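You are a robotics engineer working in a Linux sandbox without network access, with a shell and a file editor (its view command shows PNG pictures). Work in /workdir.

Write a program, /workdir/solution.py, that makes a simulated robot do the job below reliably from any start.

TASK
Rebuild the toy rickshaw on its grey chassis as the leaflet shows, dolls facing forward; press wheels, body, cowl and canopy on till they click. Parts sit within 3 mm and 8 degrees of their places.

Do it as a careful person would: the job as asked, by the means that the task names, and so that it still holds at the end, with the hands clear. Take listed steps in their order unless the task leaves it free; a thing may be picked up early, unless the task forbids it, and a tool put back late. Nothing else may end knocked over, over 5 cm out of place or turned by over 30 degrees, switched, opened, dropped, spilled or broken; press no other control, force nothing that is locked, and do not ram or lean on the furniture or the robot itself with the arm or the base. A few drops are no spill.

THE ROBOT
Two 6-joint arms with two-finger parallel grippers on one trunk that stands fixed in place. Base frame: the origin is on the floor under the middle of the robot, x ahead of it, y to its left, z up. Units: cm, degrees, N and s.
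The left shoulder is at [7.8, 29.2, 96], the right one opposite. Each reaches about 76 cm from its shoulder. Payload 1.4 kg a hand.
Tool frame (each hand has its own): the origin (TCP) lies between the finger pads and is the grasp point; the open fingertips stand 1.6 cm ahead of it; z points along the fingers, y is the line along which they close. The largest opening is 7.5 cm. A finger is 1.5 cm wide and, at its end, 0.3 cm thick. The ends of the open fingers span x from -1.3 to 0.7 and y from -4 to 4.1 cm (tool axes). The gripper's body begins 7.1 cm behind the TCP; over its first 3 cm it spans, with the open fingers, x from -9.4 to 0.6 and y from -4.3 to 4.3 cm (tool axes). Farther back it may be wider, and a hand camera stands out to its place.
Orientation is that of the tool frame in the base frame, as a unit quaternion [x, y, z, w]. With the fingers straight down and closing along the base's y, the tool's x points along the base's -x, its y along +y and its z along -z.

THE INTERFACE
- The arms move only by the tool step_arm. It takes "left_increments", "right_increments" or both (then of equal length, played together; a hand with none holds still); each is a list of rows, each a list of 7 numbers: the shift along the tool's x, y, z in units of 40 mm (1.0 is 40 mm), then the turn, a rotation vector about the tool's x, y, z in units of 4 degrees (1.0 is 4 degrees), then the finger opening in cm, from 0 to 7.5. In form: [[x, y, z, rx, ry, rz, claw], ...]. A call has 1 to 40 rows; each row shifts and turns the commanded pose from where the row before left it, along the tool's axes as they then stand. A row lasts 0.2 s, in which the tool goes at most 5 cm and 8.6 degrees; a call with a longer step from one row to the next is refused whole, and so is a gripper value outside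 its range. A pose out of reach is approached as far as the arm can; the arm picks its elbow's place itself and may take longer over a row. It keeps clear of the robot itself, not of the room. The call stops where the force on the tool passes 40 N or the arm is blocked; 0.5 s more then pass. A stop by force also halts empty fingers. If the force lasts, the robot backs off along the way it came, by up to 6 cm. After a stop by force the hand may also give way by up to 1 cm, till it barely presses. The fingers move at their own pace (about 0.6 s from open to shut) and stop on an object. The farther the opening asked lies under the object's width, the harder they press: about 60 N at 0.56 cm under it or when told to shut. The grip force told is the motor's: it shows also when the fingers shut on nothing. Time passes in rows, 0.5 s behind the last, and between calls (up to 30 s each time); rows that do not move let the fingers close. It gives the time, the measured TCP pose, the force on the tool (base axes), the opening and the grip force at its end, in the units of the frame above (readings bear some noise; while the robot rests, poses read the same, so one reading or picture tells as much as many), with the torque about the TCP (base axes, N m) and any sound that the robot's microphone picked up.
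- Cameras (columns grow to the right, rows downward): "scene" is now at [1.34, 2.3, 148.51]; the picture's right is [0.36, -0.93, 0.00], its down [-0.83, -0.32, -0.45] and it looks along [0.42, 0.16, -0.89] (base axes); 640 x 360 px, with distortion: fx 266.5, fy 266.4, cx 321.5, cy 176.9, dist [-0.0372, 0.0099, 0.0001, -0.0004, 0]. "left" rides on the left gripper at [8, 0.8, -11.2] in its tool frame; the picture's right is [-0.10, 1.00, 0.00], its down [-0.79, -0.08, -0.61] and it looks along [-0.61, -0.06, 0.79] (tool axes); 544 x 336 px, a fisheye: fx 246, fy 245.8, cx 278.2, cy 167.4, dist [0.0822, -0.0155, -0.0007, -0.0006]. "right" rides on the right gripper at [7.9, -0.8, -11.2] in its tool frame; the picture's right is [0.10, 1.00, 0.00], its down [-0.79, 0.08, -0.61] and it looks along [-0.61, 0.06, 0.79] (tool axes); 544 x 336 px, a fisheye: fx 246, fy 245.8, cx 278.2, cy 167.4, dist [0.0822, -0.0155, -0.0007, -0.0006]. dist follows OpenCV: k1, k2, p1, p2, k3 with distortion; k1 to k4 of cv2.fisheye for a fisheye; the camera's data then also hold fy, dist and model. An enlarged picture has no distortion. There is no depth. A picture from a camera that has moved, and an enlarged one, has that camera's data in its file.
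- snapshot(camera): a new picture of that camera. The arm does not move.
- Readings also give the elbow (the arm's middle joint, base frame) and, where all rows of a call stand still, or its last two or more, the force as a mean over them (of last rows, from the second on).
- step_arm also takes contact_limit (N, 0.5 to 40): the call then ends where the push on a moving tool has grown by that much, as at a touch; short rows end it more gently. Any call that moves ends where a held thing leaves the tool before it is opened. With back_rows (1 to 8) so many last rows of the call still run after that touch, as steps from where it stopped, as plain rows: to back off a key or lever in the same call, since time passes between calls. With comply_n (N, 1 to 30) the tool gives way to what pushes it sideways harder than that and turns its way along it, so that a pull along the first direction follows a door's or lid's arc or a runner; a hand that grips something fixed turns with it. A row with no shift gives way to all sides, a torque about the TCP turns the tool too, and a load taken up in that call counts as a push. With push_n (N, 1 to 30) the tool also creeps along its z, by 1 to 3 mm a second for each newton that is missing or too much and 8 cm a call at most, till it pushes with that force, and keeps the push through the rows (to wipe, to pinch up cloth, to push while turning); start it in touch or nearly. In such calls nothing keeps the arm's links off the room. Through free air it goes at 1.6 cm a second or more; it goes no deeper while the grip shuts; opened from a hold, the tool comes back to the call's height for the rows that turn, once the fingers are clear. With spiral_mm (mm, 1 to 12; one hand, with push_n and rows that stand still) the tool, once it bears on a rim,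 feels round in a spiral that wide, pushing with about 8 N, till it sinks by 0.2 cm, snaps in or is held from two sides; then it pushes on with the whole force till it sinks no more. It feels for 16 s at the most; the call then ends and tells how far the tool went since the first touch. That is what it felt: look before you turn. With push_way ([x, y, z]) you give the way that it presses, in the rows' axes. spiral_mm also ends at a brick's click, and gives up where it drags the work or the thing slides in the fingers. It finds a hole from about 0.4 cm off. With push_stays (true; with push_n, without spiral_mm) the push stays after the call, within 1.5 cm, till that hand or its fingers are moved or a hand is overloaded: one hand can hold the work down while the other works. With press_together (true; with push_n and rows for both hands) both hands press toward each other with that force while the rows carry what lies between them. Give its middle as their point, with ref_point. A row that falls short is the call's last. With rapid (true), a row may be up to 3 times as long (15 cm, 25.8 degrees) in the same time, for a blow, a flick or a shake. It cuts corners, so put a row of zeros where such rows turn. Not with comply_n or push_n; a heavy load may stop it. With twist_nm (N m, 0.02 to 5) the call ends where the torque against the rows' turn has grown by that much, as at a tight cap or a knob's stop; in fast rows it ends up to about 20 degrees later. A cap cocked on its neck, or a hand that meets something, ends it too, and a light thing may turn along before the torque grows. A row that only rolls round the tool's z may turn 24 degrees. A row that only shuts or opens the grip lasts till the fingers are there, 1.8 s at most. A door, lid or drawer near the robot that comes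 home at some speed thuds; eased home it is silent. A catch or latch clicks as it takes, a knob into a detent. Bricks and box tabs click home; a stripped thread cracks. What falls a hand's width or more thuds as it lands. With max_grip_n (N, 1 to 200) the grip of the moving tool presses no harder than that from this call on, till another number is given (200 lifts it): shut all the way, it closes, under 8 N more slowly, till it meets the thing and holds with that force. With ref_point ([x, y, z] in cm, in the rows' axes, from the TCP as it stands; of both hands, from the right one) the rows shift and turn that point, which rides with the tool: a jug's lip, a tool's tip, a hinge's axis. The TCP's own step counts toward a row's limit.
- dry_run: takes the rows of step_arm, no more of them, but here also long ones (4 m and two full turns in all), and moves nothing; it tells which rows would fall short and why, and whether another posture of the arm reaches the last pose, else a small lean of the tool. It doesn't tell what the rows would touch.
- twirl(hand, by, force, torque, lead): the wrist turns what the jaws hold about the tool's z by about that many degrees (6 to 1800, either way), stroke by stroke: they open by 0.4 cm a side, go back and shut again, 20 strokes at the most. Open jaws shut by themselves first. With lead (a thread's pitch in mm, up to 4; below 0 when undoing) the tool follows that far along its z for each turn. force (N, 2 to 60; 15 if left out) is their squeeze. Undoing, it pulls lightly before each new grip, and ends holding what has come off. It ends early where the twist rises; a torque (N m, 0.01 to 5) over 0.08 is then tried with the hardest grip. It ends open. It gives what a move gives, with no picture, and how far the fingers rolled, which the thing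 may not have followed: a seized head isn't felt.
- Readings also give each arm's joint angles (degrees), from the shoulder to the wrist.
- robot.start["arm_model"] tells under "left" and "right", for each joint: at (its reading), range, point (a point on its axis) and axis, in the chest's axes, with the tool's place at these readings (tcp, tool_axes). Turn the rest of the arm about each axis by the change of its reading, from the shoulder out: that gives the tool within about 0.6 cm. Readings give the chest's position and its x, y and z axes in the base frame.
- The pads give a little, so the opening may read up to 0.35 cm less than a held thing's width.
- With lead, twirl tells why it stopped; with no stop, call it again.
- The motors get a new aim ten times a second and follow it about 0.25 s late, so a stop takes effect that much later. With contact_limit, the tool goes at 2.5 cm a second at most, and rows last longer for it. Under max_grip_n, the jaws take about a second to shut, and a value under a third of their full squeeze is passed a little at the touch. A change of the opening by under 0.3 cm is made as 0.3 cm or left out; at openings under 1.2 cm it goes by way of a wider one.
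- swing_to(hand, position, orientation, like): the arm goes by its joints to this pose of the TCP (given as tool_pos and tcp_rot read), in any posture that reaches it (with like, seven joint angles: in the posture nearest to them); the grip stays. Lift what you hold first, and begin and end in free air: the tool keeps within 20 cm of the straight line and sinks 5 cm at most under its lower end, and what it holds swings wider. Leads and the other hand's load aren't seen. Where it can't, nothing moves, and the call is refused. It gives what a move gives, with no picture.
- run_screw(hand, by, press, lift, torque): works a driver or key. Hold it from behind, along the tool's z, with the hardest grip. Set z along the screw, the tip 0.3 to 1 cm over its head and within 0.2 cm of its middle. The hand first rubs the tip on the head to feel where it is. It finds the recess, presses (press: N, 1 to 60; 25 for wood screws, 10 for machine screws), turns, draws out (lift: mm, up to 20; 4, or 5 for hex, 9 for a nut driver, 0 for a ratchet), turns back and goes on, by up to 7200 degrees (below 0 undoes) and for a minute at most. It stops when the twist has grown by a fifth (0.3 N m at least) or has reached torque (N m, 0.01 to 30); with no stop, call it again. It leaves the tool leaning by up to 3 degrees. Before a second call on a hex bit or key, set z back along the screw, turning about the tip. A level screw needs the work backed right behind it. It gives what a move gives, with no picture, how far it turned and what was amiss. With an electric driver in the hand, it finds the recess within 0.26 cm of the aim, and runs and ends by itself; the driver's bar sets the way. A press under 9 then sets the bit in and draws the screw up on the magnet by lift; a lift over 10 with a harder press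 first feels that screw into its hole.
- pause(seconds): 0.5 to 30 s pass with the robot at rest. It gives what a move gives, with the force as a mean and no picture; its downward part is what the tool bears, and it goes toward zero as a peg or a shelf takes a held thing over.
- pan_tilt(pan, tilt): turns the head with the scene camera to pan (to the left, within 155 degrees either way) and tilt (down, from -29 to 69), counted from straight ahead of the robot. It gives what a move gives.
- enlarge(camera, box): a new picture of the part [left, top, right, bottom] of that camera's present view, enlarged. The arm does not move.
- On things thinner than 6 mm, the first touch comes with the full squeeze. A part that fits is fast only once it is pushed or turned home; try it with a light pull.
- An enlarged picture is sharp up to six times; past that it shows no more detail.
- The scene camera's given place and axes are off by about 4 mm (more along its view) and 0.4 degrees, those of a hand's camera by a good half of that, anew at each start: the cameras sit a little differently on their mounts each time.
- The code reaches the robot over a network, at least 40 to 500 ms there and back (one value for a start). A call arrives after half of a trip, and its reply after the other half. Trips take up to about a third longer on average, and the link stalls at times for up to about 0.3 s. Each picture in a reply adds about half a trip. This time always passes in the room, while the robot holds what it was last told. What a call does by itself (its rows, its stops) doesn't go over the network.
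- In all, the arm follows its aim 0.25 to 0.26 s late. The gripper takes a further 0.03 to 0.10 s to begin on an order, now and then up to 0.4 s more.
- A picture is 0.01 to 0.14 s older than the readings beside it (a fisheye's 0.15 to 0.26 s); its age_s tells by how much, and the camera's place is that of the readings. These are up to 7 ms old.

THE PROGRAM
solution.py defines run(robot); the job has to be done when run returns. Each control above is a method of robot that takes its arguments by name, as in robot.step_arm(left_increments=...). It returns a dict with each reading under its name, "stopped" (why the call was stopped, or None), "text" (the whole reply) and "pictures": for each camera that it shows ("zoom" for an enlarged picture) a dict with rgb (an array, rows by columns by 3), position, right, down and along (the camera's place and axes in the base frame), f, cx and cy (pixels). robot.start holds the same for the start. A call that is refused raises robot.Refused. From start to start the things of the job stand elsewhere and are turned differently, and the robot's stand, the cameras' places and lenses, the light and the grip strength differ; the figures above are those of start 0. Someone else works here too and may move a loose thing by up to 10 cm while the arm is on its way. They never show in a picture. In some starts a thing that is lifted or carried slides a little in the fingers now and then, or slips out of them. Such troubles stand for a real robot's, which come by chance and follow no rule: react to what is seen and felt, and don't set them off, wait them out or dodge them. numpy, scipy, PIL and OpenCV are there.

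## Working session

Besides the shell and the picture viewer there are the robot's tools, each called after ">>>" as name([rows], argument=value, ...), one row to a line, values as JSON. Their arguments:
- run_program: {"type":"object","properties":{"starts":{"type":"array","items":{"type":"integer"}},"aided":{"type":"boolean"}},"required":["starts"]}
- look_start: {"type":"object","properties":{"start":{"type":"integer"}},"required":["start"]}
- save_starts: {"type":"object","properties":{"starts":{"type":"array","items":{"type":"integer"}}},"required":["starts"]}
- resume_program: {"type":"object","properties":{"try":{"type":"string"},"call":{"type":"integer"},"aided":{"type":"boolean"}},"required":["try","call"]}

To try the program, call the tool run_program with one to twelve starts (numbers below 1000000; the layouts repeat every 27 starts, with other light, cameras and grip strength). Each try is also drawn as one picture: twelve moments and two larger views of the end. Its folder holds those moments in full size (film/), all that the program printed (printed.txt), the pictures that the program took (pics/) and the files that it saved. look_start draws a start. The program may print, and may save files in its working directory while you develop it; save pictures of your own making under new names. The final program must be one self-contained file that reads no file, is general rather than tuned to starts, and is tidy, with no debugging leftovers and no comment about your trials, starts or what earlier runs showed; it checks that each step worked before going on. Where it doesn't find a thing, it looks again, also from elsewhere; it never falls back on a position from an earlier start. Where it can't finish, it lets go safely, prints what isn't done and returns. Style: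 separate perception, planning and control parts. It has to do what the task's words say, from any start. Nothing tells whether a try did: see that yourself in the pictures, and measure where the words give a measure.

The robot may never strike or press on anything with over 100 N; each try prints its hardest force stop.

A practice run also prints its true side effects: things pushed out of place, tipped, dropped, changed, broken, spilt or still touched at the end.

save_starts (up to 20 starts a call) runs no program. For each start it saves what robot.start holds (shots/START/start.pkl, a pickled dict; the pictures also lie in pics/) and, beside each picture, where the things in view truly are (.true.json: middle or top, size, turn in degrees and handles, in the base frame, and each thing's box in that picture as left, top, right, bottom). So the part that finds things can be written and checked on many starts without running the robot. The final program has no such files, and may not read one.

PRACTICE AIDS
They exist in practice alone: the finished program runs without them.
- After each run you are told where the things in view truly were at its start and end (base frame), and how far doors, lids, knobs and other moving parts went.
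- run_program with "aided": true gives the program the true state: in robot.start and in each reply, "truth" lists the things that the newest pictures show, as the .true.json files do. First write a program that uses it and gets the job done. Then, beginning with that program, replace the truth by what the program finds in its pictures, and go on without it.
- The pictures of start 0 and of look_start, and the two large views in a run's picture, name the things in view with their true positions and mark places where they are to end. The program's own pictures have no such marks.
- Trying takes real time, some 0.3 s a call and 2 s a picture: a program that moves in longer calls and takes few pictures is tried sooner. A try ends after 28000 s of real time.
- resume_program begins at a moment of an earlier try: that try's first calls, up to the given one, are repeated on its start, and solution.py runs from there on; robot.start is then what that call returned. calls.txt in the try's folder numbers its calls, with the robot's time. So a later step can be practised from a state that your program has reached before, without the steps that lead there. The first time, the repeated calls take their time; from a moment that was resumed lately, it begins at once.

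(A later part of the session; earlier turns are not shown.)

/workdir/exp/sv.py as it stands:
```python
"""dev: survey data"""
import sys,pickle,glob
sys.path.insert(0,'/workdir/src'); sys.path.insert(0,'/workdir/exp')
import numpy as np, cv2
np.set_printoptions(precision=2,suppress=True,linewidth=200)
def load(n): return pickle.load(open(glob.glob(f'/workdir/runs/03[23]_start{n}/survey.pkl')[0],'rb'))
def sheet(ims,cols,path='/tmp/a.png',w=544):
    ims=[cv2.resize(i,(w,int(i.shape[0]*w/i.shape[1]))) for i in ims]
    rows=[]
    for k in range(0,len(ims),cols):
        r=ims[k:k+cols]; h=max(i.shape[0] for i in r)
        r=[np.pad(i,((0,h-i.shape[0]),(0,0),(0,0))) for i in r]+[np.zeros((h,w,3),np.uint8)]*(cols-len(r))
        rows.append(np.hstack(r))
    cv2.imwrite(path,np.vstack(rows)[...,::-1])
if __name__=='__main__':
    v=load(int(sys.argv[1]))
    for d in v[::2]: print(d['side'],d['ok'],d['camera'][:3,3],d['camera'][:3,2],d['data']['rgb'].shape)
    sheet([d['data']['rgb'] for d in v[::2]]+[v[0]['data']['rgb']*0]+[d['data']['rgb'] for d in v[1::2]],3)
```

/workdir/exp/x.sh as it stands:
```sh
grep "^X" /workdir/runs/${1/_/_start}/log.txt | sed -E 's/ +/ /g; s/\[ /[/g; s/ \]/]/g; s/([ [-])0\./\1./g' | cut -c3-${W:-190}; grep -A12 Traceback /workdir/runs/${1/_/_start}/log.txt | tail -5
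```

```bash
cd /workdir; cat exp/harness.py; cat /tmp/head.py; cat solution.py | head -80
```

```text
"""dev only: logging, checkpoints and truth-based stand-ins around the job"""
import sys,pickle,os,time,re,traceback
os.environ['OMP_NUM_THREADS']='1'; os.environ['OPENBLAS_NUM_THREADS']='1'
sys.path.insert(0,'/workdir/src'); sys.path.insert(0,'/workdir/exp')
import job as J, eyes as E, steps as S, rig as R
from job import *
from fake import inform,layout,NAMES,true_pose
np.set_printoptions(precision=2,suppress=True,linewidth=200)
F={}; NOW={'cap':1e9}
def say(*a):
    if 'log' not in F: F['log']=open('log.txt','a')
    print(*a,file=F['log'],flush=True)
def tw(t): x=pose_twist(t); return np.r_[x[:3],np.degrees(x[3:])]
def start_no(): return int(re.search(r'start(\d+)',os.getcwd())[1])
def N(): return NOW['robot'].n
class Enough(BaseException): pass
class Counting:
    def __init__(s,robot,n=0): s.r=robot; s.start=robot.start; s.n=n; s.Refused=robot.Refused; s.truth=None; NOW['robot']=s
    def __getattr__(s,k):
        if k.startswith('__'): raise AttributeError(k)
        def f(**a):
            if s.n>=NOW['cap']: raise Enough()
            r=recorded(s.n+1,k) if s.n<NOW.get('upto',0) else getattr(s.r,k)(**a); s.n+=1; s.last=r
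            if r.get('pictures'):
                s.truth=r.get('truth'); seen=NOW.setdefault('seen',{})
                for t in s.truth or []:
                    for key in [q for q in seen if q[0]==t['name'] and ('wheel' not in q[0] or norm(np.subtract(q[1],t['centre']))<2)]: del seen[key]
                    seen[t['name'],tuple(t['centre'])]=t
            with open('raw.pkl','ab') as g: pickle.dump((s.n,k,a,{x:v for x,v in r.items() if x not in('pictures','truth','arm_model')}),g)
            if 'out of reach' in r.get('text',''): say('   SHORT',s.n,r['text'][r['text'].index('out of reach'):][:200].split('\n')[0])
            if r.get('stopped'): say('   STOP',s.n,r['stopped'][:150])
            if k=='pause': say('   PAUSE',s.n)
            if r.get('heard'): say('   SOUND',s.n,r['heard'])
            return r
        return f
def recorded(n,k):
    import json,glob,cv2
    R=NOW['raws']; assert R[n][0]==k,(n,k,R[n][0]); r=dict(R[n][2])
    if k in('enlarge','snapshot'):
        order=[q for q in sorted(R) if R[q][0] in('enlarge','snapshot')]
        f=[f for f in sorted(glob.glob(NOW['from']+'/pics/*.png'),key=lambda f:int(f.split('/')[-1].split('_')[0])) if not f.split('/')[-1].startswith('000')]
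        f=f[len(f)-len(order):][order.index(n)]; d=json.load(open(f[:-3]+'json')); d['rgb']=cv2.imread(f)[...,::-1].copy()
        r['pictures']={'zoom' if k=='enlarge' else R[n][1]['camera']:d}
    return r
def truth_of(th):
    T=[t for t in NOW['robot'].truth or [] if NAMES.get(t['name'])==th.name]
    return min(T,key=lambda t:norm(t['centre']-th.middle)) if T else None
def name_of(rig,th): return getattr(th,'name',None) or 'tool_'+[h.side for h in rig.hands if h.tool is th][0]
def wrapm(cls,k,before=None,after=None):
    g=getattr(cls,k)
    def f(self,*a,**kw):
        if before: before(self,*a,**kw)
        r=g(self,*a,**kw)
        if after: after(self,r,*a,**kw)
        return r
    setattr(cls,k,f)
def note(rig,hand,things):
    v=inv(hand.camera.pose)
    d=dict(n=N(),side=hand.side,camera=hand.camera.pose,things=[rig.scenery.index(t) for t in things if t in rig.scenery],placed=[(name_of(rig,t),v@t.pose) for t in rig.scenery],widths={h.side:h.width for h in rig.hands},merged=list(NOW['job'].merged),truth=NOW['robot'].truth,guess=NOW.pop('guess',None))
    with open('views.pkl','ab') as f: pickle.dump(d,f)
def instrument():
    fit0=Eyes.fit
    def fit(self,*a,**k): r=fit0(self,*a,**k); NOW.setdefault('fits',[]).append(r); return r
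    Eyes.fit=fit
    take0=Eyes.take_in
    def take_in(self,picture,hand,th,*a,**k):
        NOW['fits']=[]; m=pose(th.shape.middle); before=inv(hand.camera.pose)@th.pose@m
        NOW.setdefault('guess',{})[name_of(self.rig,th)]=(before@inv(m),self.rig.belief.doubt(hand.camera,th))
        r=take0(self,picture,hand,th,*a,**k); fs=NOW['fits']
        say(f'    see {N()} {hand.side[0]} {name_of(self.rig,th)}','' if r else 'hidden' if r is None else 'MISSED','ag',*[f'{f.agreement:.2f}' for f in fs],f'ext {fs[0].extent:.0f} sur {fs[0].surprise:.1f}' if fs else '',tw(inv(before)@inv(hand.camera.pose)@th.pose@m))
        return r
    Eyes.take_in=take_in
    wrapm(Eyes,'measure',after=lambda s,r,hand,things,*a,**k:note(s.rig,hand,things))
    for k in('take','put','hand_over'):
        wrapm(Worker,k,before=lambda s,th,st,k=k:say(' ',k,N(),th.name,st.hand.side,'w',round(st.width,2),'at',apply(st.grasp,(0,0,1.52)),'z',st.grasp[:3,2],'x',st.grasp[:3,0],'' if st.place is None else st.place[:3,3]))
    wrapm(Hand,'grip',after=lambda h,r,w,**k:say('    grip',N(),h.side,round(w,2),'->',h.width,h.rig.reply[h.side+'_gripper_force'],h.force))
    wrapm(Worker,'view',after=lambda s,r,h,*a,**k:say('    view',N(),h.side,r,h.camera.pose[:3,3]))
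    wrapm(Hand,'creep',after=lambda h,r,goal,*a,**k:r or say('    BLOCKED',N(),h.side,tw(inv(goal)@h.tool.pose),h.force))
    def pushing(s,th,seat,*a): NOW['push']=(th,seat,th.holder.force); say('    push',N(),th.name,'off',tw(inv(seat.pose)@th.pose))
    wrapm(Worker,'push_home',before=pushing,after=lambda s,r,th,seat,*a:(NOW.pop('push'),say('    pushed',N(),r)))
    def drove(rig,r,*a,**k):
        if 'push' in NOW:
            th,seat,f0=NOW['push']
            if th.holder: say('      ',N(),tw(inv(seat.pose)@th.pose),'F',(th.holder.force-f0)@seat.pose[:3,:3])
    wrapm(Rig,'drive',after=drove)
    wrapm(Job,'merge',before=lambda s,th,seat:s.merged.append((th.name,seat.local)))
    def settled(s,th,seat):
        a,b=truth_of(th),truth_of(s.chassis); say('  SEATED',N(),th.name,'seen',tw(inv(seat.pose)@th.pose),'truth',a and (a['centre'],a['yaw'],a['tilt']),b and (b['centre'],b['yaw'],b['tilt']),
          'rel',apply(inv(true_pose(b,CHASSIS)),true_pose(a,th.shape)[:3,3]) if a and b and b['tilt']<3 else '')
    wrapm(Job,'merge',before=settled)
    cs=Job.check_seat
    def check_seat(s,th,seat,*a):
        try: cs(s,th,seat,*a)
        finally: settled(s,th,seat)
    Job.check_seat=check_seat
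    def attempt(s,label,*a): save(s,label.replace(' ','_'))
    wrapm(Job,'attempt',before=attempt)
    import scout as C
    wrapm(C.Finder,'__init__',after=lambda s,r,eyes,hand,p:(say('  LOOK',N(),hand.side,p,'cpu',round(time.process_time())),NOW.update(finder=s,look=(N(),NOW['robot'].truth))))
    wrapm(C.Finder,'go_through',after=lambda s,r:say('   lost',*[t.name for t in s.rig.things if not t.found],'level',round(s.rig.level,2)) or keep(s))
    def keep(s):
        v=inv(s.hand.camera.pose)
        with open('looks.pkl','ab') as f: pickle.dump(dict(n=NOW['look'][0],truth=NOW['look'][1],camera=s.hand.camera.pose,table=v@s.rig.table.pose,placed=[(name_of(s.rig,t),v@t.pose) for t in s.rig.scenery]),f)
    wrapm(C.Finder,'enter',after=lambda s,r,th,*a:say('    FOUND',N(),th.name,th.middle,'z',th.pose[:3,2]))
    wrapm(C.Finder,'recognise',before=lambda s,th,*a:NOW.update(sought=th.name))
    wrapm(C.Overview,'traces',after=lambda s,r,sh,*a:say('    trace','tray' if sh is TRAY else 'leaflet',*[f'{m:.2f}' for m,_ in r]))
    import spot as P
    bf=P.best_fit
    def best_fit(*a): r=bf(*a); NOW['proofs'].append(r); return r
    P.best_fit=best_fit
    wrapm(C.Overview,'proof',before=lambda *a:NOW.update(proofs=[]),after=lambda s,r,pic,sh,g,*a:say('    proof',N(),NOW['sought'],('OK' if r.sure else 'UNSURE') if r else 'no',*[f'{100*m:.0f}/{100*f.agreement:.0f}' for (m,_),f in zip(g,NOW['proofs'])],f"ext {NOW['proofs'][0].extent/sh.reach:.1f}",hit(g[0][1],sh,pic)))
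    def hit(t,sh,pic):
        p=apply(NOW['finder'].hand.camera.pose@t,sh.middle)
        return 'TRUE' if any(NAMES.get(x['name'])==NOW['sought'] and norm(p-x['centre'])<3.5 for x in NOW.get('seen',{}).values()) else p.round()
    wrapm(C.Scout,'search',after=lambda s,r,*a:compare(s.rig))
    wrapm(C.Scout,'face',after=lambda s,r,*a:compare(s.rig))
    bd=C.bounds
    def bounds(rig,points,brinks): say('  BRINKS',*[f'{apply(b,(0,10-b[1,3],0))[0]:.1f}/{heading(b[:3,0]):.1f}' for b in brinks]); return bd(rig,points,brinks)
    C.bounds=bounds
    J.print=lambda *a:say('PRINT',N(),*a)
def compare(rig):
    pairs=[]
    for th in rig.things:
        T=[t for t in NOW.get('seen',{}).values() if NAMES.get(t['name'])==th.name or th.name in('tray','leaflet') and th.name in t['name']]
        if th.found and T and not th.holder: pairs.append((th,min(T,key=lambda t:norm(t['centre']-th.middle))))
    good=[(apply(th.pose,PARTS.get(th.name,th.shape).middle),np.array(t['centre'])) for th,t in pairs if th.shape.pinches]
    if len(good)<3: return
    a,b=np.array(good).transpose(1,0,2); w=np.ones(len(a))
    for _ in range(8):
        ca,cb=np.average(a,0,w),np.average(b,0,w); ang=np.angle(np.sum(w*((b-cb)@[1,1j,0])*np.conj((a-ca)@[1,1j,0])),deg=True); M=pose(cb)@turn('z',ang)@pose(-ca); w=1/(.1+norm(apply(M,a)-b))**2
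    out=[]
    for th,t in pairs:
        P=M@th.pose; e=apply(P,PARTS.get(th.name,th.shape).middle)-t['centre']; y=wrap(heading(P[:3,0])-t['yaw']-90*(th.name=='leaflet'),360/(th.shape.alike or 360000)); tl=angle_to(P[:3,2],UP)-t['tilt']
        if t['tilt']>60: y=0
        if th.name=='leaflet': e[2]=0
        if norm(e)>.45 or abs(y)>2.5 or abs(tl)>2: out.append(f'{th.name} {e.round(1)} y{y:.0f} t{tl:.0f};')
    say('  COMPARE',N(),'map',(cb-ca).round(1),round(ang,1),*out,'LOST',*[t.name for t in rig.things if not t.found])
def survey_only(robot):
    import cv2; cv2.setNumThreads(1)
    instrument(); job=NOW['job']=Job(Counting(robot)); job.merged=[]
    try:
        job.look_around(); save(job,'surveyed')
        for n in('driver','passenger'): job.scout.face(job.parts[n])
    except Exception: say(traceback.format_exc())
    say('END',N(),job.rig.reply['clock'],round(time.process_time()))
def save(job,tag):
    r=job.rig.robot; job.rig.robot=None; job.n=r.n; reply=job.rig.reply; job.rig.reply={k:v for k,v in reply.items() if k!='pictures'}
    pickle.dump(job,open(f'state_{r.n}.pkl','wb')); job.rig.robot=r; job.rig.reply=reply; say('CHECKPOINT',tag,'call',r.n,'clock',reply['clock'],'cpu',round(time.process_time()))
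def shape_of(name,merged=()):
    sh={**PARTS,'wheel':WHEEL,'white':TRAY,'cream':TRAY,'tray':TRAY,'leaflet':LEAFLET,'block':BLOCK}[name]
    if name=='chassis':
        for n,local in merged: sh=sh.joined(shape_of(n),local)
    return sh
def restore(robot,path):
    job=pickle.load(open(path,'rb')); job.rig.robot=Counting(robot,job.n); NOW['job']=job
    job.rig.__dict__.setdefault('fences',[])
    for h in job.rig.hands: h.tool.__dict__.setdefault('lag',0.)
    for t in job.rig.things: t.shape=shape_of(t.name,job.merged)
    return job
def cheat():
    def survey(self):
        inform(NOW['job'],layout(start_no()%27))
    def find(self,th):
        rig=self.rig; W=NOW['job'].worker
        for h in sorted(rig.hands,key=lambda h:h.load is not None):
            W.view(h,th.middle*[1,1,0]+rig.level*UP,lambda s:3*(1+s[:,2]),(30,36)); h.picture(); t=truth_of(th)
            if t:
                say('  CHEAT find',t); th.place(rig.table,inv(rig.table.pose)@true_pose(t,PARTS.get(th.name,WHEEL)),spread(.3,4)); th.found=True; return
        raise Trouble('not found')
    Scout.survey,Scout.find=survey,find
def main(robot,aided=False,state=None,cap=900,upto=0):
    NOW['cap']=cap
    if upto: NOW.update(upto=upto,raws=raws(os.path.dirname(state))); NOW['from']=os.path.dirname(state)
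    import cv2; cv2.setNumThreads(1)
    instrument()
    if aided: cheat()
    if state: job=restore(robot,state)
    else: job=NOW['job']=Job(Counting(robot)); job.merged=[]
    try: job.run()
    except Enough: say('PRINT',N(),'ENOUGH')
    except Exception: say(traceback.format_exc()); raise
    say('END',N(),job.rig.reply['clock'],round(time.process_time()))
def raws(run):
    out={}
    with open(run+'/raw.pkl','rb') as f:
        while True:
            try: n,k,a,r=pickle.load(f); out[n]=(k,a,r)
            except EOFError: return out
import sys; sys.path.insert(0,'/workdir/exp')
import harness
from harness import *
def rel():
    T={NAMES.get(t['name']):t for t in NOW['robot'].truth or []}; c=T['chassis']; M=inv(true_pose(c,CHASSIS))
    return ' '.join(f"{n[0]} {apply(M,np.array(T[n]['centre'])).round(1)} y{wrap(T[n]['yaw']-c['yaw'],180):.0f} t{T[n]['tilt']:.0f}" for n in('handlebar','canopy') if n in T)+f" ch {c['centre']} {c['yaw']:.0f} {c['tilt']}"
import sys; sys.path.insert(0,'/workdir/exp')
import harness
from harness import *
def rel():
    T={NAMES.get(t['name']):t for t in NOW['robot'].truth or []}; c=T['chassis']; M=inv(true_pose(c,CHASSIS))
    return ' '.join(f"{n[0]} {apply(M,np.array(T[n]['centre'])).round(1)} y{wrap(T[n]['yaw']-c['yaw'],180):.0f} t{T[n]['tilt']:.0f}" for n in('handlebar','canopy') if n in T)+f" ch {c['centre']} {c['yaw']:.0f} {c['tilt']}"
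def edge_in(self,thing,seat):
    hand=thing.holder; mate=self.rig.other(hand)
    off=lambda:tw(inv(seat.pose)@thing.pose)
    look=lambda:self.look_at_seat([hand,mate],thing,seat)
    for y in(0,0,.06,-.06,.12,-.12,.18,-.18,0,.25,-.25):
        for _ in range(2):
            hand.creep(seat.above(.8,(0,y))@inv(thing.local),.05); look()
        free=hand.force; a=off()
        hand.move(seat.above(.25,(0,y))@inv(thing.local),cm=.1,degrees=1.5,still=2,contact_limit=14)
        f=(hand.force-free)@seat.pose[:3,:3]; b=off(); self.jostled(seat,.05); self.may_have_slid(thing); look(); say('X',N(),y,'from',a[:3],'to',b[:3],'seen',off().round(2),'F',f.round(1),rel())
        hand.move(seat.above(.9,(0,y))@inv(thing.local),cm=.15,still=2); self.jostled(seat,.05); look()
    say('X',rel()); raise Enough()
def run(robot):
    Worker.edge_in=edge_in
    harness.main(robot,state='/workdir/runs/037_start3/state_742.pkl',upto=775,cap=1100)
```

```bash
cd /workdir; ls runs/037_start3 | head -40; ls runs/037_start3/film; cat exp/z.py; cat exp/m.py; cat exp/lg.sh; cat exp/tr.py
```

```text
calls.txt
film
film.png
log.txt
looks.pkl
pics
printed.txt
raw.pkl
solution.py
state_0.pkl
state_167.pkl
state_251.pkl
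state_319.pkl
state_371.pkl
state_403.pkl
state_455.pkl
state_495.pkl
state_531.pkl
state_571.pkl
state_606.pkl
state_675.pkl
state_742.pkl
state_807.pkl
state_824.pkl
state_88.pkl
state_90.pkl
views.pkl
00_0s.png
01_40s.png
02_79s.png
03_137s.png
04_195s.png
05_276s.png
06_384s.png
07_534s.png
08_700s.png
09_861s.png
10_1008s.png
11_1122s.png
import sys; sys.path.insert(0,'/workdir/exp')
from rp import *
ims=[]
for a in sys.argv[2:]:
    r,n=a.split(':'); n=int(n); R=Run(r); v=[v for v in stream(R.d+'/views.pkl') if v['n']==n][-1]; pic=R.pic(n); P=dict(v['placed'])
    c=pic.pixels(apply(P['chassis'],eval(sys.argv[1]))); k=375/(5.5*pic.focal[0]/norm(P['chassis'][:3,3]))
    im=cv2.warpAffine(pic.rgb,np.array([[k,0,187-k*c[0]],[0,k,187-k*c[1]]]),(375,375),flags=cv2.INTER_CUBIC)
    im=(255*(im/255)**.6).astype(np.uint8); cv2.putText(im,a,(3,16),0,.5,(255,0,0),1); ims.append(im)
    if 'canopy' in P: print(a,harness.tw(inv(P['chassis']@shift(6.33,0,3.9))@P['canopy']))
sheet(ims,4,w=375)
import sys,glob; sys.path.insert(0,'/workdir/exp')
from sv import *
import harness
def pic(run,n):
    run=run.replace('_','_start'); R=harness.raws(f'/workdir/runs/{run}'); order=[k for k in sorted(R) if R[k][0] in('enlarge','snapshot')]
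    files=[f for f in sorted(glob.glob(f'/workdir/runs/{run}/pics/*.png'),key=lambda f:int(f.split('/')[-1].split('_')[0])) if not f.split('/')[-1].startswith('000')]
    files=files[len(files)-len(order):]
    return files[order.index(n)]
if __name__=='__main__':
    ims=[]
    for a in sys.argv[3:]:
        r,n=a.split(':'); im=cv2.imread(pic(r,int(n)))[...,::-1].copy(); w=int(sys.argv[2]); im=cv2.resize(im,(w,w*im.shape[0]//im.shape[1]),interpolation=cv2.INTER_AREA); cv2.putText(im,a,(3,18),0,.6,(255,0,0),2); ims.append(im)
    sheet(ims,int(sys.argv[1]),w=int(sys.argv[2]))
# lg.sh RUN_START [from to]  summary, or the full log between two calls
f=/workdir/runs/${1/_/_start}/log.txt
if [ -z "$2" ]; then echo "== $1"; grep -E "CHECKPOINT|PRINT|STOP|SOUND|MISSED|BLOCKED|SHORT|Error|END|CHEAT|  put |hand_over|pushed.*False" $f | sed -E 's/CHECKPOINT/CP/; s/ clock.*//; s/ +/ /g; s/ at \[.*//; s/ ag .*//; s/Trying to [^:]*://; s/PRINT/!!/' | cut -c1-${W:-70} | awk '{printf "%s%s",($1=="CP"?"\n":" |"),$0}' | cut -c1-${L:-600}; echo
else awk -v a=$2 -v b=$3 '{for(i=1;i<=NF&&i<5;i++) if($i ~ /^[0-9]+$/){n=$i;break}; if(n>=a&&n<=b) print}' $f | sed -E 's/ +/ /g; s/\[ /[/g; s/ \]/]/g' | cut -c1-${W:-170}; fi
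"""tr.py RUN_START NAME [from]: changes of the true pose of a part relative to the chassis"""
import sys; sys.path.insert(0,'/workdir/exp')
from rp import *
d='/workdir/runs/'+sys.argv[1].replace('_','_start'); name=sys.argv[2]; last=None; ln=0
for v in stream(d+'/views.pkl'):
    T={NAMES.get(t['name']):t for t in v['truth'] or []}
    if v['n']<int(sys.argv[3]) or name not in T or 'chassis' not in T: continue
    a,c=T[name],T['chassis']; now=np.r_[apply(inv(true_pose(c,CHASSIS)),np.array(a['centre'])),wrap(a['yaw']-c['yaw'],180),a['tilt'],c['tilt']]
    if last is None or np.abs((now-last)/[.13,.13,.13,1.5,1.5,1.5]).max()>1: print(f"(same till {ln}) {v['n']}",now.round(1),end=' | '); last=now
    ln=v['n']
print()
```

```bash
cd /workdir; L=300 W=60 bash exp/lg.sh 037_3 742 830 2>&1 | head -80; bash exp/x.sh 039_3
```

```text
 see 742 r chassis ag 0.79 0.87 0.87 ext 22 sur 1.4 [-0.03 -
 see 742 r bench ag 0.83 ext 4 sur 0.4 [-0. -0. 0.01 0. 0.01
 see 742 r passenger ag 0.96 ext 14 sur 1.0 [0.03 -0.02 -0.0
 see 742 r seat ag 0.80 ext 2 sur 0.6 [0. 0.01 0. -0.06 0. -
 see 742 r driver ag 0.93 ext 17 sur 0.6 [-0.01 0.01 0.01 -0
 see 742 r handlebar ag 0.91 ext 10 sur 0.3 [-0.01 -0.01 0. 
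 SEATED 742 passenger seen [0.01 -0.03 0.01 -0.26 0.06 -0.42
CHECKPOINT mount_the_canopy call 742 clock 927.6 cpu 171
 take 742 canopy right w 5.65 at [1.91 0. 3.61] z [-0.59 0. 
 see 744 r canopy ag 0.88 ext 41 sur 2.3 [-0.39 -0.24 -0.21 
 see 746 r canopy ag 0.87 ext 37 sur 1.8 [0.16 0.02 -0.01 -0
 grip 751 right 0 -> 5.58 51.7 [0.8 -1.6 1.7]
 see 753 r canopy ag 0.84 0.84 0.84 ext 36 sur 1.0 [-0.07 -0
 view 756 left True [22.82 11.48 90.76]
 see 757 l chassis ag 0.75 0.75 0.76 ext 85 sur 1.6 [0.27 0.
 see 757 l seat ag 0.85 ext 5 sur 0.5 [-0.02 0.03 -0. 0.03 -
 see 757 l driver ag 0.89 ext 16 sur 0.8 [-0.02 0.02 0. -0.0
 see 757 l bench ag 0.90 ext 5 sur 0.2 [0. 0. -0. 0.04 0.01 
 see 757 l passenger ag 0.78 ext 17 sur 0.7 [0. 0. -0. 0. -0
 see 757 l handlebar ag 0.81 ext 6 sur 0.3 [-0. 0. 0. -0.01 
 see 759 r chassis ag 0.82 0.82 0.82 ext 30 sur 1.0 [-0.14 0
 see 759 r canopy ag 0.84 0.84 0.84 ext 36 sur 0.2 [0.01 0. 
 see 760 l chassis ag 0.80 0.83 0.83 ext 85 sur 0.7 [-0.01 0
 see 760 l canopy ag 0.82 0.78 0.77 ext 34 sur 2.3 [-0.02 -0
 see 763 r chassis ag 0.78 0.76 0.77 ext 39 sur 1.8 [-0.09 0
 see 763 r canopy ag 0.84 0.85 0.85 ext 36 sur 0.4 [0. 0. -0
 see 764 l chassis ag 0.81 0.83 0.83 ext 85 sur 1.0 [-0.01 0
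 see 764 l canopy ag 0.80 0.83 0.82 ext 37 sur 1.2 [-0.01 -0
 see 770 r chassis ag 0.71 0.74 0.72 ext 37 sur 0.7 [-0.01 -
 see 770 r canopy ag 0.84 0.80 0.81 ext 36 sur 0.8 [0. 0. -0
 see 771 l chassis ag 0.78 0.80 0.80 ext 83 sur 1.0 [-0. 0. 
 see 771 l canopy ag 0.75 0.78 0.78 ext 36 sur 1.3 [-0.01 -0
 see 777 r chassis ag 0.61 0.61 0.61 ext 39 sur 1.0 [0.08 -0
 see 777 r canopy ag 0.77 0.73 0.74 ext 35 sur 0.8 [0. 0. -0
 see 778 l chassis ag 0.78 0.78 0.78 ext 79 sur 2.2 [-0.15 -
 see 778 l canopy ag 0.65 0.75 0.79 0.75 ext 36 sur 3.3 [0.0
 see 783 r chassis ag 0.64 0.63 0.63 ext 37 sur 2.2 [0.04 0.
 see 783 r canopy ag 0.68 0.71 0.70 ext 36 sur 1.0 [-0.01 0.
 see 784 l chassis ag 0.80 0.81 0.79 ext 73 sur 3.1 [0.05 0.
 see 784 l canopy ag 0.68 0.68 0.67 ext 39 sur 1.0 [-0.01 0.
 push 788 canopy off [0.02 0.04 0.24 0.02 0.03 -0.02]
 789 [-0.01 0.06 0.15 0.03 0.1 -0.2] F [0.42 -0.64 1.]
 790 [-0.05 0.01 0.1 0. 0.18 -0.02] F [3.39 -0.72 2.68]
 791 [-0.09 0.04 0.03 -0.02 0.2 -0.1] F [3.23 -0.87 5.08]
 792 [-0.14 0.01 -0. -0.04 0.35 -0.1] F [1.36 0.51 7.4]
 793 [-0.23 -0.05 -0.05 -0.11 0.6 0.07] F [2.95 -0.42 7.28]
 794 [-0.25 -0.03 -0.08 -0.11 0.6 0.05] F [3.71 -0.08 7.78]
 795 [-0.3 -0.02 -0.12 -0.17 0.75 -0.09] F [3.77 -0.38 8.98]
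 796 [-0.38 -0.02 -0.2 -0.16 0.93 -0.03] F [5.62 -1.59 11.36
 797 [-0.77 0.01 -0.2 -0.28 1.69 0.16] F [3.77 -0.91 12.28]
 798 [-0.84 0.01 -0.21 -0.2 1.95 0.22] F [4.64 -0.05 13.68]
 799 [-1. 0.02 -0.24 -0.23 2.31 0.27] F [5.35 -0.54 15.37]
 800 [-1.24 0.1 -0.23 -0.14 2.75 0.39] F [5.9 -0.75 16.57]
 801 [-1.33 0.12 -0.27 -0.06 3.01 0.41] F [5.97 -2.26 16.66]
 802 [-1.55 0.2 -0.26 0.15 3.58 0.41] F [6.22 -1.4 16.16]
 SOUND 803 snap
 803 [-1.7 0.28 -0.32 0.27 3.95 0.33] F [4.89 -1.34 16.27]
 804 [-2.13 0.39 0.19 0.38 4.76 0.65] F [0.85 0.96 1.4]
 pushed 804 True
 grip 806 right 6.67 -> 6.69 0.0 [1.6 0.7 -0.3]
 SEATED 807 canopy seen [-2.12 0.38 0.18 0.38 4.76 0.64] tru
CHECKPOINT mount_the_suitcase call 807 clock 1014.1 cpu 183
 take 807 suitcase left w 2.6 at [-0.4 0. 0.83] z [-0.71 0. 
 see 810 l suitcase ag 0.91 ext 16 sur 2.6 [-0.15 -0.09 0.53
 see 810 l block ag 0.47 0.67 0.81 0.58 ext 6 sur 0.8 [-0.39
 see 812 l suitcase ag 0.99 ext 14 sur 0.8 [0.08 -0.07 0.07 
 grip 818 left 0 -> 2.49 52.6 [1.2 -1.3 0.7]
 see 820 l suitcase ag 0.99 ext 16 sur 0.8 [0.06 0.01 0.06 0
 SHORT 821 out of reach, approached as far as the arm can: r
 SHORT 822 out of reach, approached as far as the arm can: r
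 SHORT 823 out of reach, approached as far as the arm can: r
 SHORT 824 out of reach, approached as far as the arm can: r
PRINT 824 Trying to mount the suitcase: the left hand was st
CHECKPOINT mount_the_suitcase call 824 clock 1038.3 cpu 188
 SHORT 825 out of reach, approached as far as the arm can: r
 SHORT 826 out of reach, approached as far as the arm can: r
 SHORT 827 out of reach, approached as far as the arm can: r
 SHORT 828 out of reach, approached as far as the arm can: r
 view 828 left False [34.14 -9.59 84.23]
 SHORT 829 out of reach, approached as far as the arm can: r
790 0 from [-.2 -.04 .74] to [-.31 .02 .49] seen [-.28 .03 .51 -.02 .58 -.28] F [.2 1. 2.2] h [11.1 -. 4.4] y1 t0 c [6.2 .1 7.6] y0 t1 ch [47.8, 9.8, 76.0] -100 0
808 0 from [-.2 -.03 .65] to [-.32 -.03 .48] seen [-.34 -.06 .49 -.29 .11 .05] F [-.2 -.1 2.1] h [11.1 -. 4.4] y1 t0 c [6.1 -.1 7.6] y0 t1 ch [47.8, 9.8, 76.0] -100 0
826 .06 from [-.25 .15 .93] to [-.34 -.06 .46] seen [-.31 -.01 .5 -.05 .21 .22] F [.2 .7 1.6] h [11.1 -. 4.4] y1 t0 c [6.1 . 7.6] y0 t1 ch [47.8, 9.8, 76.0] -100 0
841 -.06 from [-.26 -.1 .84] to [-.23 -.09 .29] seen [-.24 -.1 .3 -.29 -.21 .15] F [-.9 -.5 1.2] h [11.1 -. 4.4] y1 t0 c [6.1 -.1 7.4] y0 t1 ch [47.8, 9.8, 76.0] -100 0
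859 .12 from [-.08 .13 .67] to [-.17 .2 .49] seen [-.19 .21 .55 .16 -.14 .01] F [. .8 1.9] h [-6.1 10.6 -.5] y-32 t90 c [6.1 .2 7.6] y0 t1 ch [47.6, 9.9, 76.0] -103 0
874 -.12 from [-.23 -.14 .86] to [-.17 -.11 .17] seen [-.06 -.05 .19 -.17 -.02 .45] F [-. -.8 2.3] h [-6. 10.7 -.5] y-32 t90 c [6.3 -. 7.3] y0 t1 ch [47.5, 10.0, 76.0] -103 0
892 .18 from [-.39 .26 1.01] to [-.38 .1 .43] seen [-.36 .18 .5 -.05 .53 .11] F [.1 -.8 1.5] h [-6. 10.7 -.5] y-32 t90 c [6. .2 7.6] y-1 t1 ch [47.5, 10.0, 76.0] -103 0
904 -.18 from [-.26 -.19 .77] to [-.15 -.2 .43] seen [-.17 -.23 .47 -.01 -.2 .01] F [.5 -1.3 .2] h [-6. 10.7 -.5] y-32 t90 c [6.1 -.2 7.6] y-1 t1 ch [47.5, 10.0, 76.0] -103 0
915 0 from [-.23 .04 .78] to [-.22 .02 .5] seen [-.24 .02 .54 -.01 .07 .04] F [.3 -.3 -.] h [-6. 10.7 -.5] y-32 t90 c [6.1 .1 7.6] y-1 t1 ch [47.5, 10.0, 76.0] -103 0
933 .25 from [-.32 .23 .89] to [-.47 .23 .45] seen [-.46 .2 .51 .1 .99 .99] F [-1.3 .4 3.7] h [-6.1 10.5 -.5] y-31 t90 c [6. .2 7.6] y0 t2 ch [47.5, 10.1, 76.0] -104 0
951 -.25 from [-.12 -.29 .61] to [-.28 -.26 .47] seen [-.28 -.24 .52 .23 .13 .04] F [.8 -1.2 .7] h [-6.1 10.5 -.5] y-31 t90 c [6.1 -.3 7.6] y-1 t1 ch [47.5, 10.1, 76.0] -104 0
h [-6.1 10.5 -.5] y-31 t90 c [6. -.2 7.8] y-1 t1 ch [47.5, 10.1, 76.0] -104 0
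```

```bash
cd /workdir; python exp/m.py 3 500 037_3:760 037_3:771 037_3:778 037_3:784 037_3:770 037_3:777 >/dev/null 2>&1; python exp/tr.py 037_3 handlebar 700; python exp/tr.py 037_2 handlebar 700;  python exp/tr.py 037_4 handlebar 800
```

```text
(same till 0) 702 [11.  -0.   4.4  1.   0.   0. ] | (same till 771) 777 [11.1 -0.   4.4 11.   0.   0. ] | (same till 777) 778 [10.9 -0.2  4.5 15.  17.   0. ] | (same till 784) 810 [11.1 -0.1  4.4 15.   0.   0. ] | 
(same till 0) 703 [ 26.3  33.3   0.3 -81.    0.    0. ] | (same till 713) 715 [ 26.9  33.1   0.3 -82.    0.    0. ] | (same till 716) 725 [ 27.5  32.9   0.3 -83.    0.    0. ] | (same till 729) 735 [ 28.2  32.7   0.3 -84.    0.    0. ] | (same till 741) 757 [ 28.2  33.1   0.3 -83.    0.    0. ] | (same till 870) 876 [ 28.3  33.    2.5 -83.    1.    0. ] | (same till 876) 880 [11.4 -0.3  8.   0.   1.   0. ] | (same till 880) 882 [11.4 -0.1  7.   0.   1.   0. ] | (same till 883) 887 [11.   0.   5.6  0.   1.   0. ] | (same till 888) 902 [11.   0.   4.4  0.   0.   0. ] | (same till 1019) 1025 [11.   0.1  4.4 -9.   0.   0. ] | (same till 1026) 1029 [ 10.4   0.1   4.8 -26.   35.    0. ] | (same till 1035) 1036 [ 10.4   0.    4.8 -24.   36.    0. ] | (same till 1036) 1054 [ 10.4   0.    4.8 -22.   37.    0. ] | 
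(same till 0) 809 [11.1  0.1  4.4  0.   0.   0. ] | (same till 868) 874 [ 10.9 -23.3  -0.5 -70.   90.    0. ] | (same till 894) 900 [ 11.2 -23.5  -0.5 -69.   90.    0. ] | (same till 901) 919 [ 10.6 -23.4  -0.5 -70.   90.    0. ] | 
```

View /tmp/a.png

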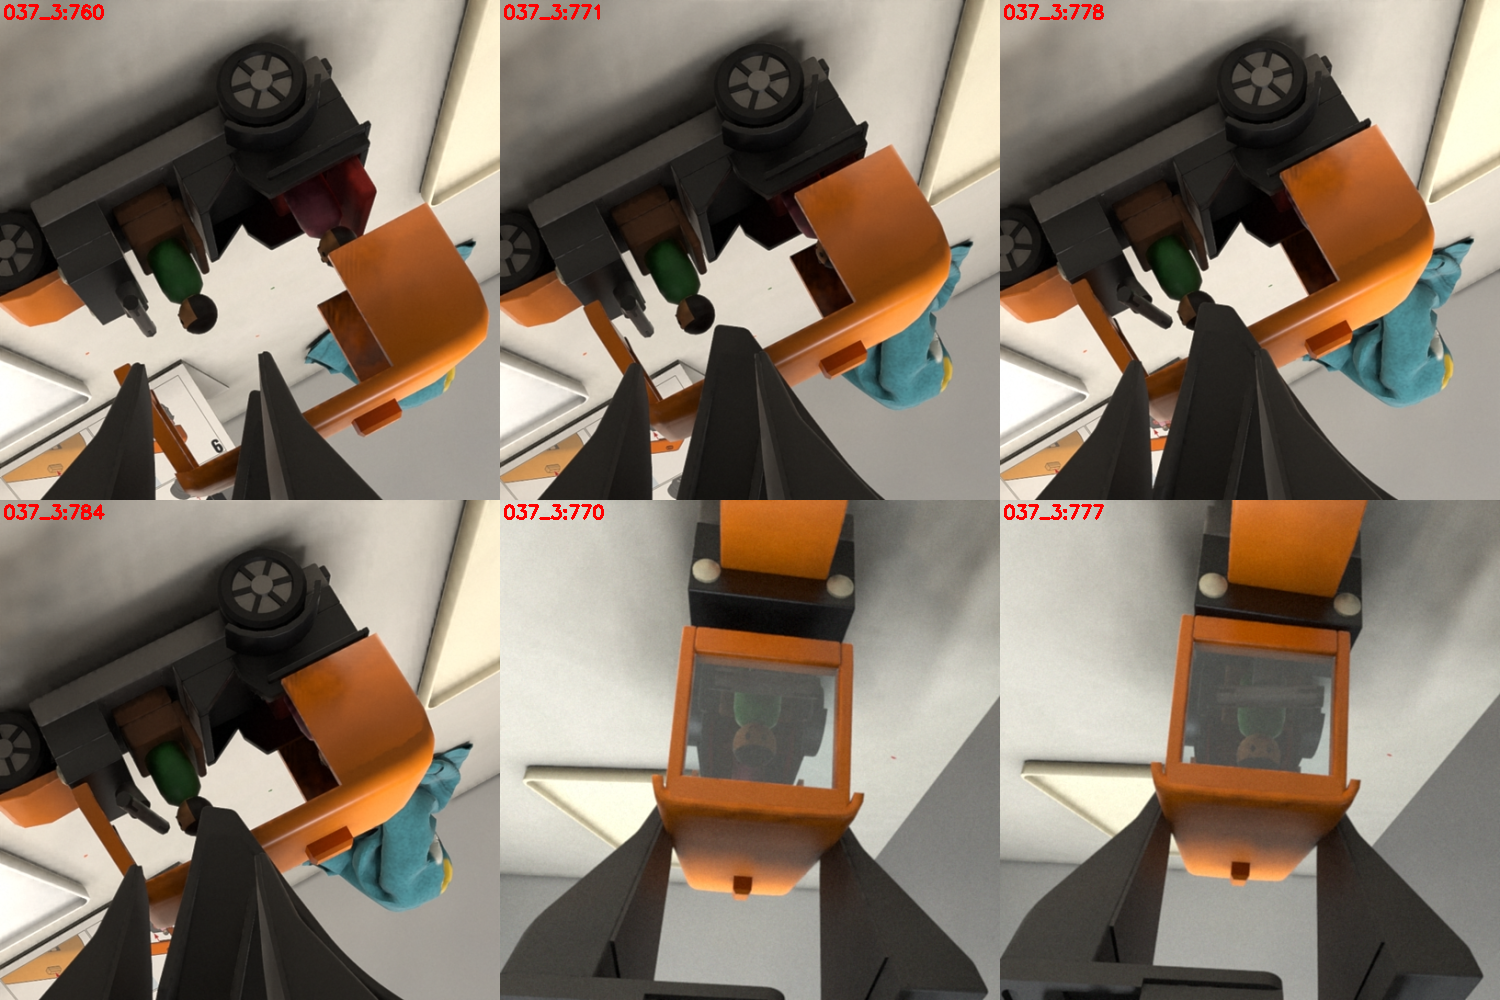

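```bash
cd /workdir; bash exp/x.sh 038_3 | cut -c1-220; sed -n '/def edge_in/,$p' runs/038_start3/solution.py; python exp/tr.py 039_3 handlebar 700; python exp/tr.py 039_3 driver 700;  python exp/tr.py 037_4 driver 800; python exp/tr.py 037_2 driver 1000; python exp/tr.py 037_3 driver 700; python exp/tr.py 037_3 seat 700
```

```text
777 0 .34 [.3 1. .7] handlebar [11. -. 4.4] y1 t0 driver [8.8 . 5.2] y1 t0 canopy [6.1 -.2 7.8] y0 t0 ch [47.8, 9.7, 76.0] -100.0 0
779 0 .67 [1.7 1.3 .1] handlebar [11. -. 4.4] y1 t0 driver [8.8 . 5.2] y1 t0 canopy [6. -.2 7.8] y0 t0 ch [47.8, 9.7, 76.0] -100.0 0
781 0 1 [1.6 2.5 .3] handlebar [11. -. 4.4] y1 t0 driver [8.8 . 5.2] y1 t0 canopy [6.2 -.4 7.8] y0 t1 ch [47.8, 9.7, 76.0] -100.0 0
783 1 .34 [2.3 2.6 .] handlebar [11. -. 4.4] y1 t0 driver [8.8 . 5.2] y1 t0 canopy [6.1 -.4 7.7] y0 t2 ch [47.8, 9.7, 76.0] -100.0 0
785 1 .67 [1.9 1.6 -.2] handlebar [11. -. 4.4] y1 t0 driver [8.8 . 5.2] y1 t0 canopy [6.1 -.6 7.5] y0 t5 ch [47.8, 9.7, 76.0] -100.0 0
787 1 1 [2. 1.7 .1] handlebar [10.8 .3 4.6] y18 t22 driver [8.8 . 5.2] y4 t0 canopy [6. -.4 7.5] y0 t6 ch [47.5, 9.7, 76.0] -100.0 0
789 2 .34 [.1 .1 -.1] handlebar [10.8 .2 4.6] y18 t22 driver [8.8 -.1 5.2] y3 t0 canopy [5.9 -.3 7.7] y0 t7 ch [47.6, 9.7, 76.0] -100.0 0
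791 2 .67 [1.1 .7 1.2] handlebar [10.9 -.1 4.6] y16 t16 driver [8.9 -.5 5.2] y4 t5 canopy [6.1 -.5 7.4] y1 t6 ch [47.8, 9.8, 76.2] -101.0 5
793 2 1 [-.2 1.4 .9] handlebar [11.1 .1 4.4] y15 t4 driver [8.8 -.1 5.2] y4 t0 canopy [6. -.3 7.6] y1 t6 ch [47.8, 9.8, 76.0] -101.0 0
795 3 .34 [1. .7 2.3] handlebar [11. -.1 4.3] y13 t5 driver [8.9 -.2 5.2] y4 t2 canopy [6.1 -.3 7.5] y2 t5 ch [48.1, 9.8, 76.1] -102.0 2
797 3 .67 [. .5 1.7] handlebar [11.1 . 4.4] y16 t1 driver [8.9 -.1 5.2] y4 t1 canopy [6.1 -.1 7.5] y2 t3 ch [48.1, 9.8, 76.0] -102.0 1
799 3 1 [1.5 1.9 1.7] handlebar [11.1 -.2 4.4] y14 t3 driver [8.8 -.1 5.2] y1 t1 canopy [6.3 -.1 7.3] y0 t1 ch [48.3, 9.9, 76.0] -100.0 1
801 4 .34 [1.3 2.9 1.3] handlebar [11.1 -. 4.4] y18 t0 driver [8.8 . 5.2] y1 t0 canopy [6.4 -. 7.3] y0 t1 ch [48.2, 9.9, 76.0] -100.0 0
803 4 .67 [2. 3. .4] handlebar [11.1 -. 4.4] y18 t0 driver [8.8 . 5.2] y1 t0 canopy [6.3 -. 7.3] y0 t1 ch [48.2, 9.8, 76.0] -100.0 0
805 4 1 [2.1 2.4 .4] handlebar [11.1 -.1 4.4] y18 t0 driver [8.8 . 5.2] y1 t0 canopy [6.3 -.1 7.3] y0 t1 ch [48.1, 9.6, 76.0] -100.0 0
806 handlebar [11.1 -.1 4.4] y18 t0 driver [8.8 . 5.2] y1 t0 canopy [6.3 -.1 7.3] y0 t1 ch [48.1, 9.6, 76.0] -100.0 0
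807 handlebar [11.1 -.1 4.4] y18 t0 driver [8.8 . 5.2] y1 t0 canopy [6.3 -.1 7.3] y0 t1 ch [48.1, 9.6, 76.0] -100.0 0
808 handlebar [11.1 -.1 4.4] y18 t0 driver [8.8 . 5.2] y1 t0 canopy [6.3 -.1 7.3] y0 t1 ch [48.1, 9.6, 76.0] -100.0 0
809 handlebar [11.1 -.1 4.4] y18 t0 driver [8.8 . 5.2] y1 t0 canopy [6.3 -.1 7.3] y0 t1 ch [48.1, 9.6, 76.0] -100.0 0
def edge_in(self,thing,seat):
    hand=thing.holder; mate=self.rig.other(hand); free=hand.force; say('EDGE at',N())
    way=list(seat.pose@seat.via@inv(thing.local)); way=[hand.tool.pose]+way
    for i,(a,b) in enumerate(zip(way,way[1:])):
        for s in(.34,.67,1):
            hand.move(blend(a,b,s),cm=.12,degrees=1.5,still=2,contact_limit=14)
            mate.picture(apply(seat.pose,(5,0,1)),3.5); say('X',N(),i,s,(hand.force-free).round(1),rel())
    for _ in range(4): mate.picture(apply(seat.pose,(5,0,1)),3.5); say('X',N(),rel())
    raise Enough()
def run(robot):
    Worker.edge_in=edge_in
    harness.main(robot,state='/workdir/runs/037_start3/state_742.pkl',upto=775,cap=1000)
(same till 0) 780 [11.  -0.   4.4  1.   0.   0. ] | (same till 841) 843 [ -6.1  10.6  -0.5 -32.   90.    0. ] | 
(same till 0) 780 [8.8 0.  5.2 1.  0.  0. ] | (same till 841) 843 [ 9.  -0.1  5.2  7.   0.   0. ] | (same till 874) 876 [ 8.7 -0.   5.2  7.   0.   0. ] | 
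(same till 0) 809 [ 8.9  0.1  5.2 -2.   0.   0. ] | (same till 894) 900 [ 8.8 -0.   5.2  0.   0.   0. ] | 
(same till 0) 1003 [8.8 0.1 5.2 2.  0.  0. ] | (same till 1026) 1029 [8.7 0.  5.2 0.  0.  0. ] | (same till 1070) 1085 [ 8.8 -0.   5.2  0.   0.   0. ] | 
(same till 0) 702 [8.8 0.  5.2 1.  0.  0. ] | 
(same till 0) 702 [8.6 0.1 2.8 0.  0.  0. ] | (same till 771) 777 [ 8.7 -0.1  2.8 -1.   0.   0. ] | 
```

```bash
cd /workdir; cat /tmp/j.py; python /tmp/j.py 2>&1 | tail -20
```

```text
import sys,pickle,glob; sys.path.insert(0,'/workdir/exp')
from harness import *
rows=[]
for d in sorted(glob.glob('/workdir/runs/037_start*'))+['/workdir/runs/039_start3']:
    R=raws(d); job=pickle.load(open(f'/workdir/runs/037_start{d[-1]}/state_0.pkl','rb')); ch={h.side:h.chain for h in job.rig.hands}; last=None; prev={}
    for n in sorted(R):
        k,a,r=R[n]
        if 'left_tool_pos' not in r: continue
        P={s:pose(r[s+'_tool_pos'],Rotation.from_quat(r[s+'_tcp_rot']).as_matrix()) for s in ch}
        for s in ch:
            inc=a.get(s+'_increments')
            if inc is None or last is None: continue
            T=last[s]
            for row in inc: T=T@twist_pose(np.array(row[:6])*R_U) if (R_U:=R.get('u',ROW_UNITS)) is not None else T
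            q0,qc,q1=ch[s].inverse(np.array([last[s],T,P[s]]))
            if not r.get('stopped'): rows.append(dict(d=d[-10:],n=n,s=s,q=q0,cmd=qc-q0,got=q1-q0,prev=prev.get(s,np.zeros(6)),c=(T-last[s])[:3,3],g=(P[s]-last[s])[:3,3],rows=len(inc),cl=a.get('contact_limit'),F=r[s+'_contact_force']))
            prev[s]=qc-q0
        last=P
pickle.dump(rows,open('/tmp/rows.pkl','wb'))
S=[r for r in rows if r['cl']==8 and norm(r['c'])<.6 and r['rows']==3]
for lo,hi in((0,45),(45,60),(60,75),(75,90),(90,105),(105,140)):
    s=[r for r in S if lo<=r['q'][2]<hi]
    if not s: continue
    c,g=np.array([r['c'] for r in s]),np.array([r['g'] for r in s]); cj,gj=np.array([r['cmd'] for r in s]),np.array([r['got'] for r in s])
    print(lo,hi,len(s),'|c|',np.median(norm(c)).round(2),'gain',round(np.sum(c*g)/np.sum(c*c),2),'err',np.percentile(norm(g-c),[50,90]).round(2),'jgain',(np.sum(cj*gj,0)/np.sum(cj*cj,0)).round(2),'jerr',(gj-cj).std(0).round(2))
import cv2
im=np.full((500,1500,3),255,np.uint8)
for j in range(6):
    for r in S:
        far=r['q'][2]<62; x,y=int(250*j+125+r['cmd'][j]*150),int(125+250*far-r['got'][j]*150)
        if abs(r['cmd'][j])<.8 and abs(r['got'][j])<.8: cv2.circle(im,(x,y),1,(255,0,0) if r['prev'][j]*r['cmd'][j]>0 else (0,0,255),-1)
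    for f in(0,1): cv2.line(im,(250*j+5,245+250*f),(250*j+245,5+250*f),(0,160,0),1)
cv2.imwrite('/tmp/a.png',im)
0 45 14 |c| 0.2 gain 1.29 err [0.17 0.24] jgain [0.69 1.64 1.48 1.53 0.63 1.16] jerr [0.08 0.62 1.12 0.84 0.16 0.11]
45 60 138 |c| 0.21 gain 1.1 err [0.13 0.23] jgain [0.89 1.04 1.28 1.19 0.92 0.93] jerr [0.07 0.23 0.51 0.36 0.15 0.15]
60 75 160 |c| 0.2 gain 1.14 err [0.13 0.26] jgain [0.9  1.01 1.25 1.16 0.87 0.91] jerr [0.08 0.19 0.48 0.4  0.17 0.17]
75 90 104 |c| 0.16 gain 0.99 err [0.1  0.19] jgain [0.86 0.96 1.12 1.05 0.81 0.8 ] jerr [0.09 0.18 0.34 0.3  0.14 0.19]
90 105 80 |c| 0.16 gain 0.96 err [0.1  0.15] jgain [0.89 1.02 1.05 1.05 0.91 1.01] jerr [0.11 0.18 0.32 0.33 0.18 0.17]
105 140 200 |c| 0.15 gain 0.97 err [0.08 0.14] jgain [0.96 1.02 1.02 0.94 0.9  0.91] jerr [0.12 0.15 0.26 0.31 0.17 0.2 ]
```

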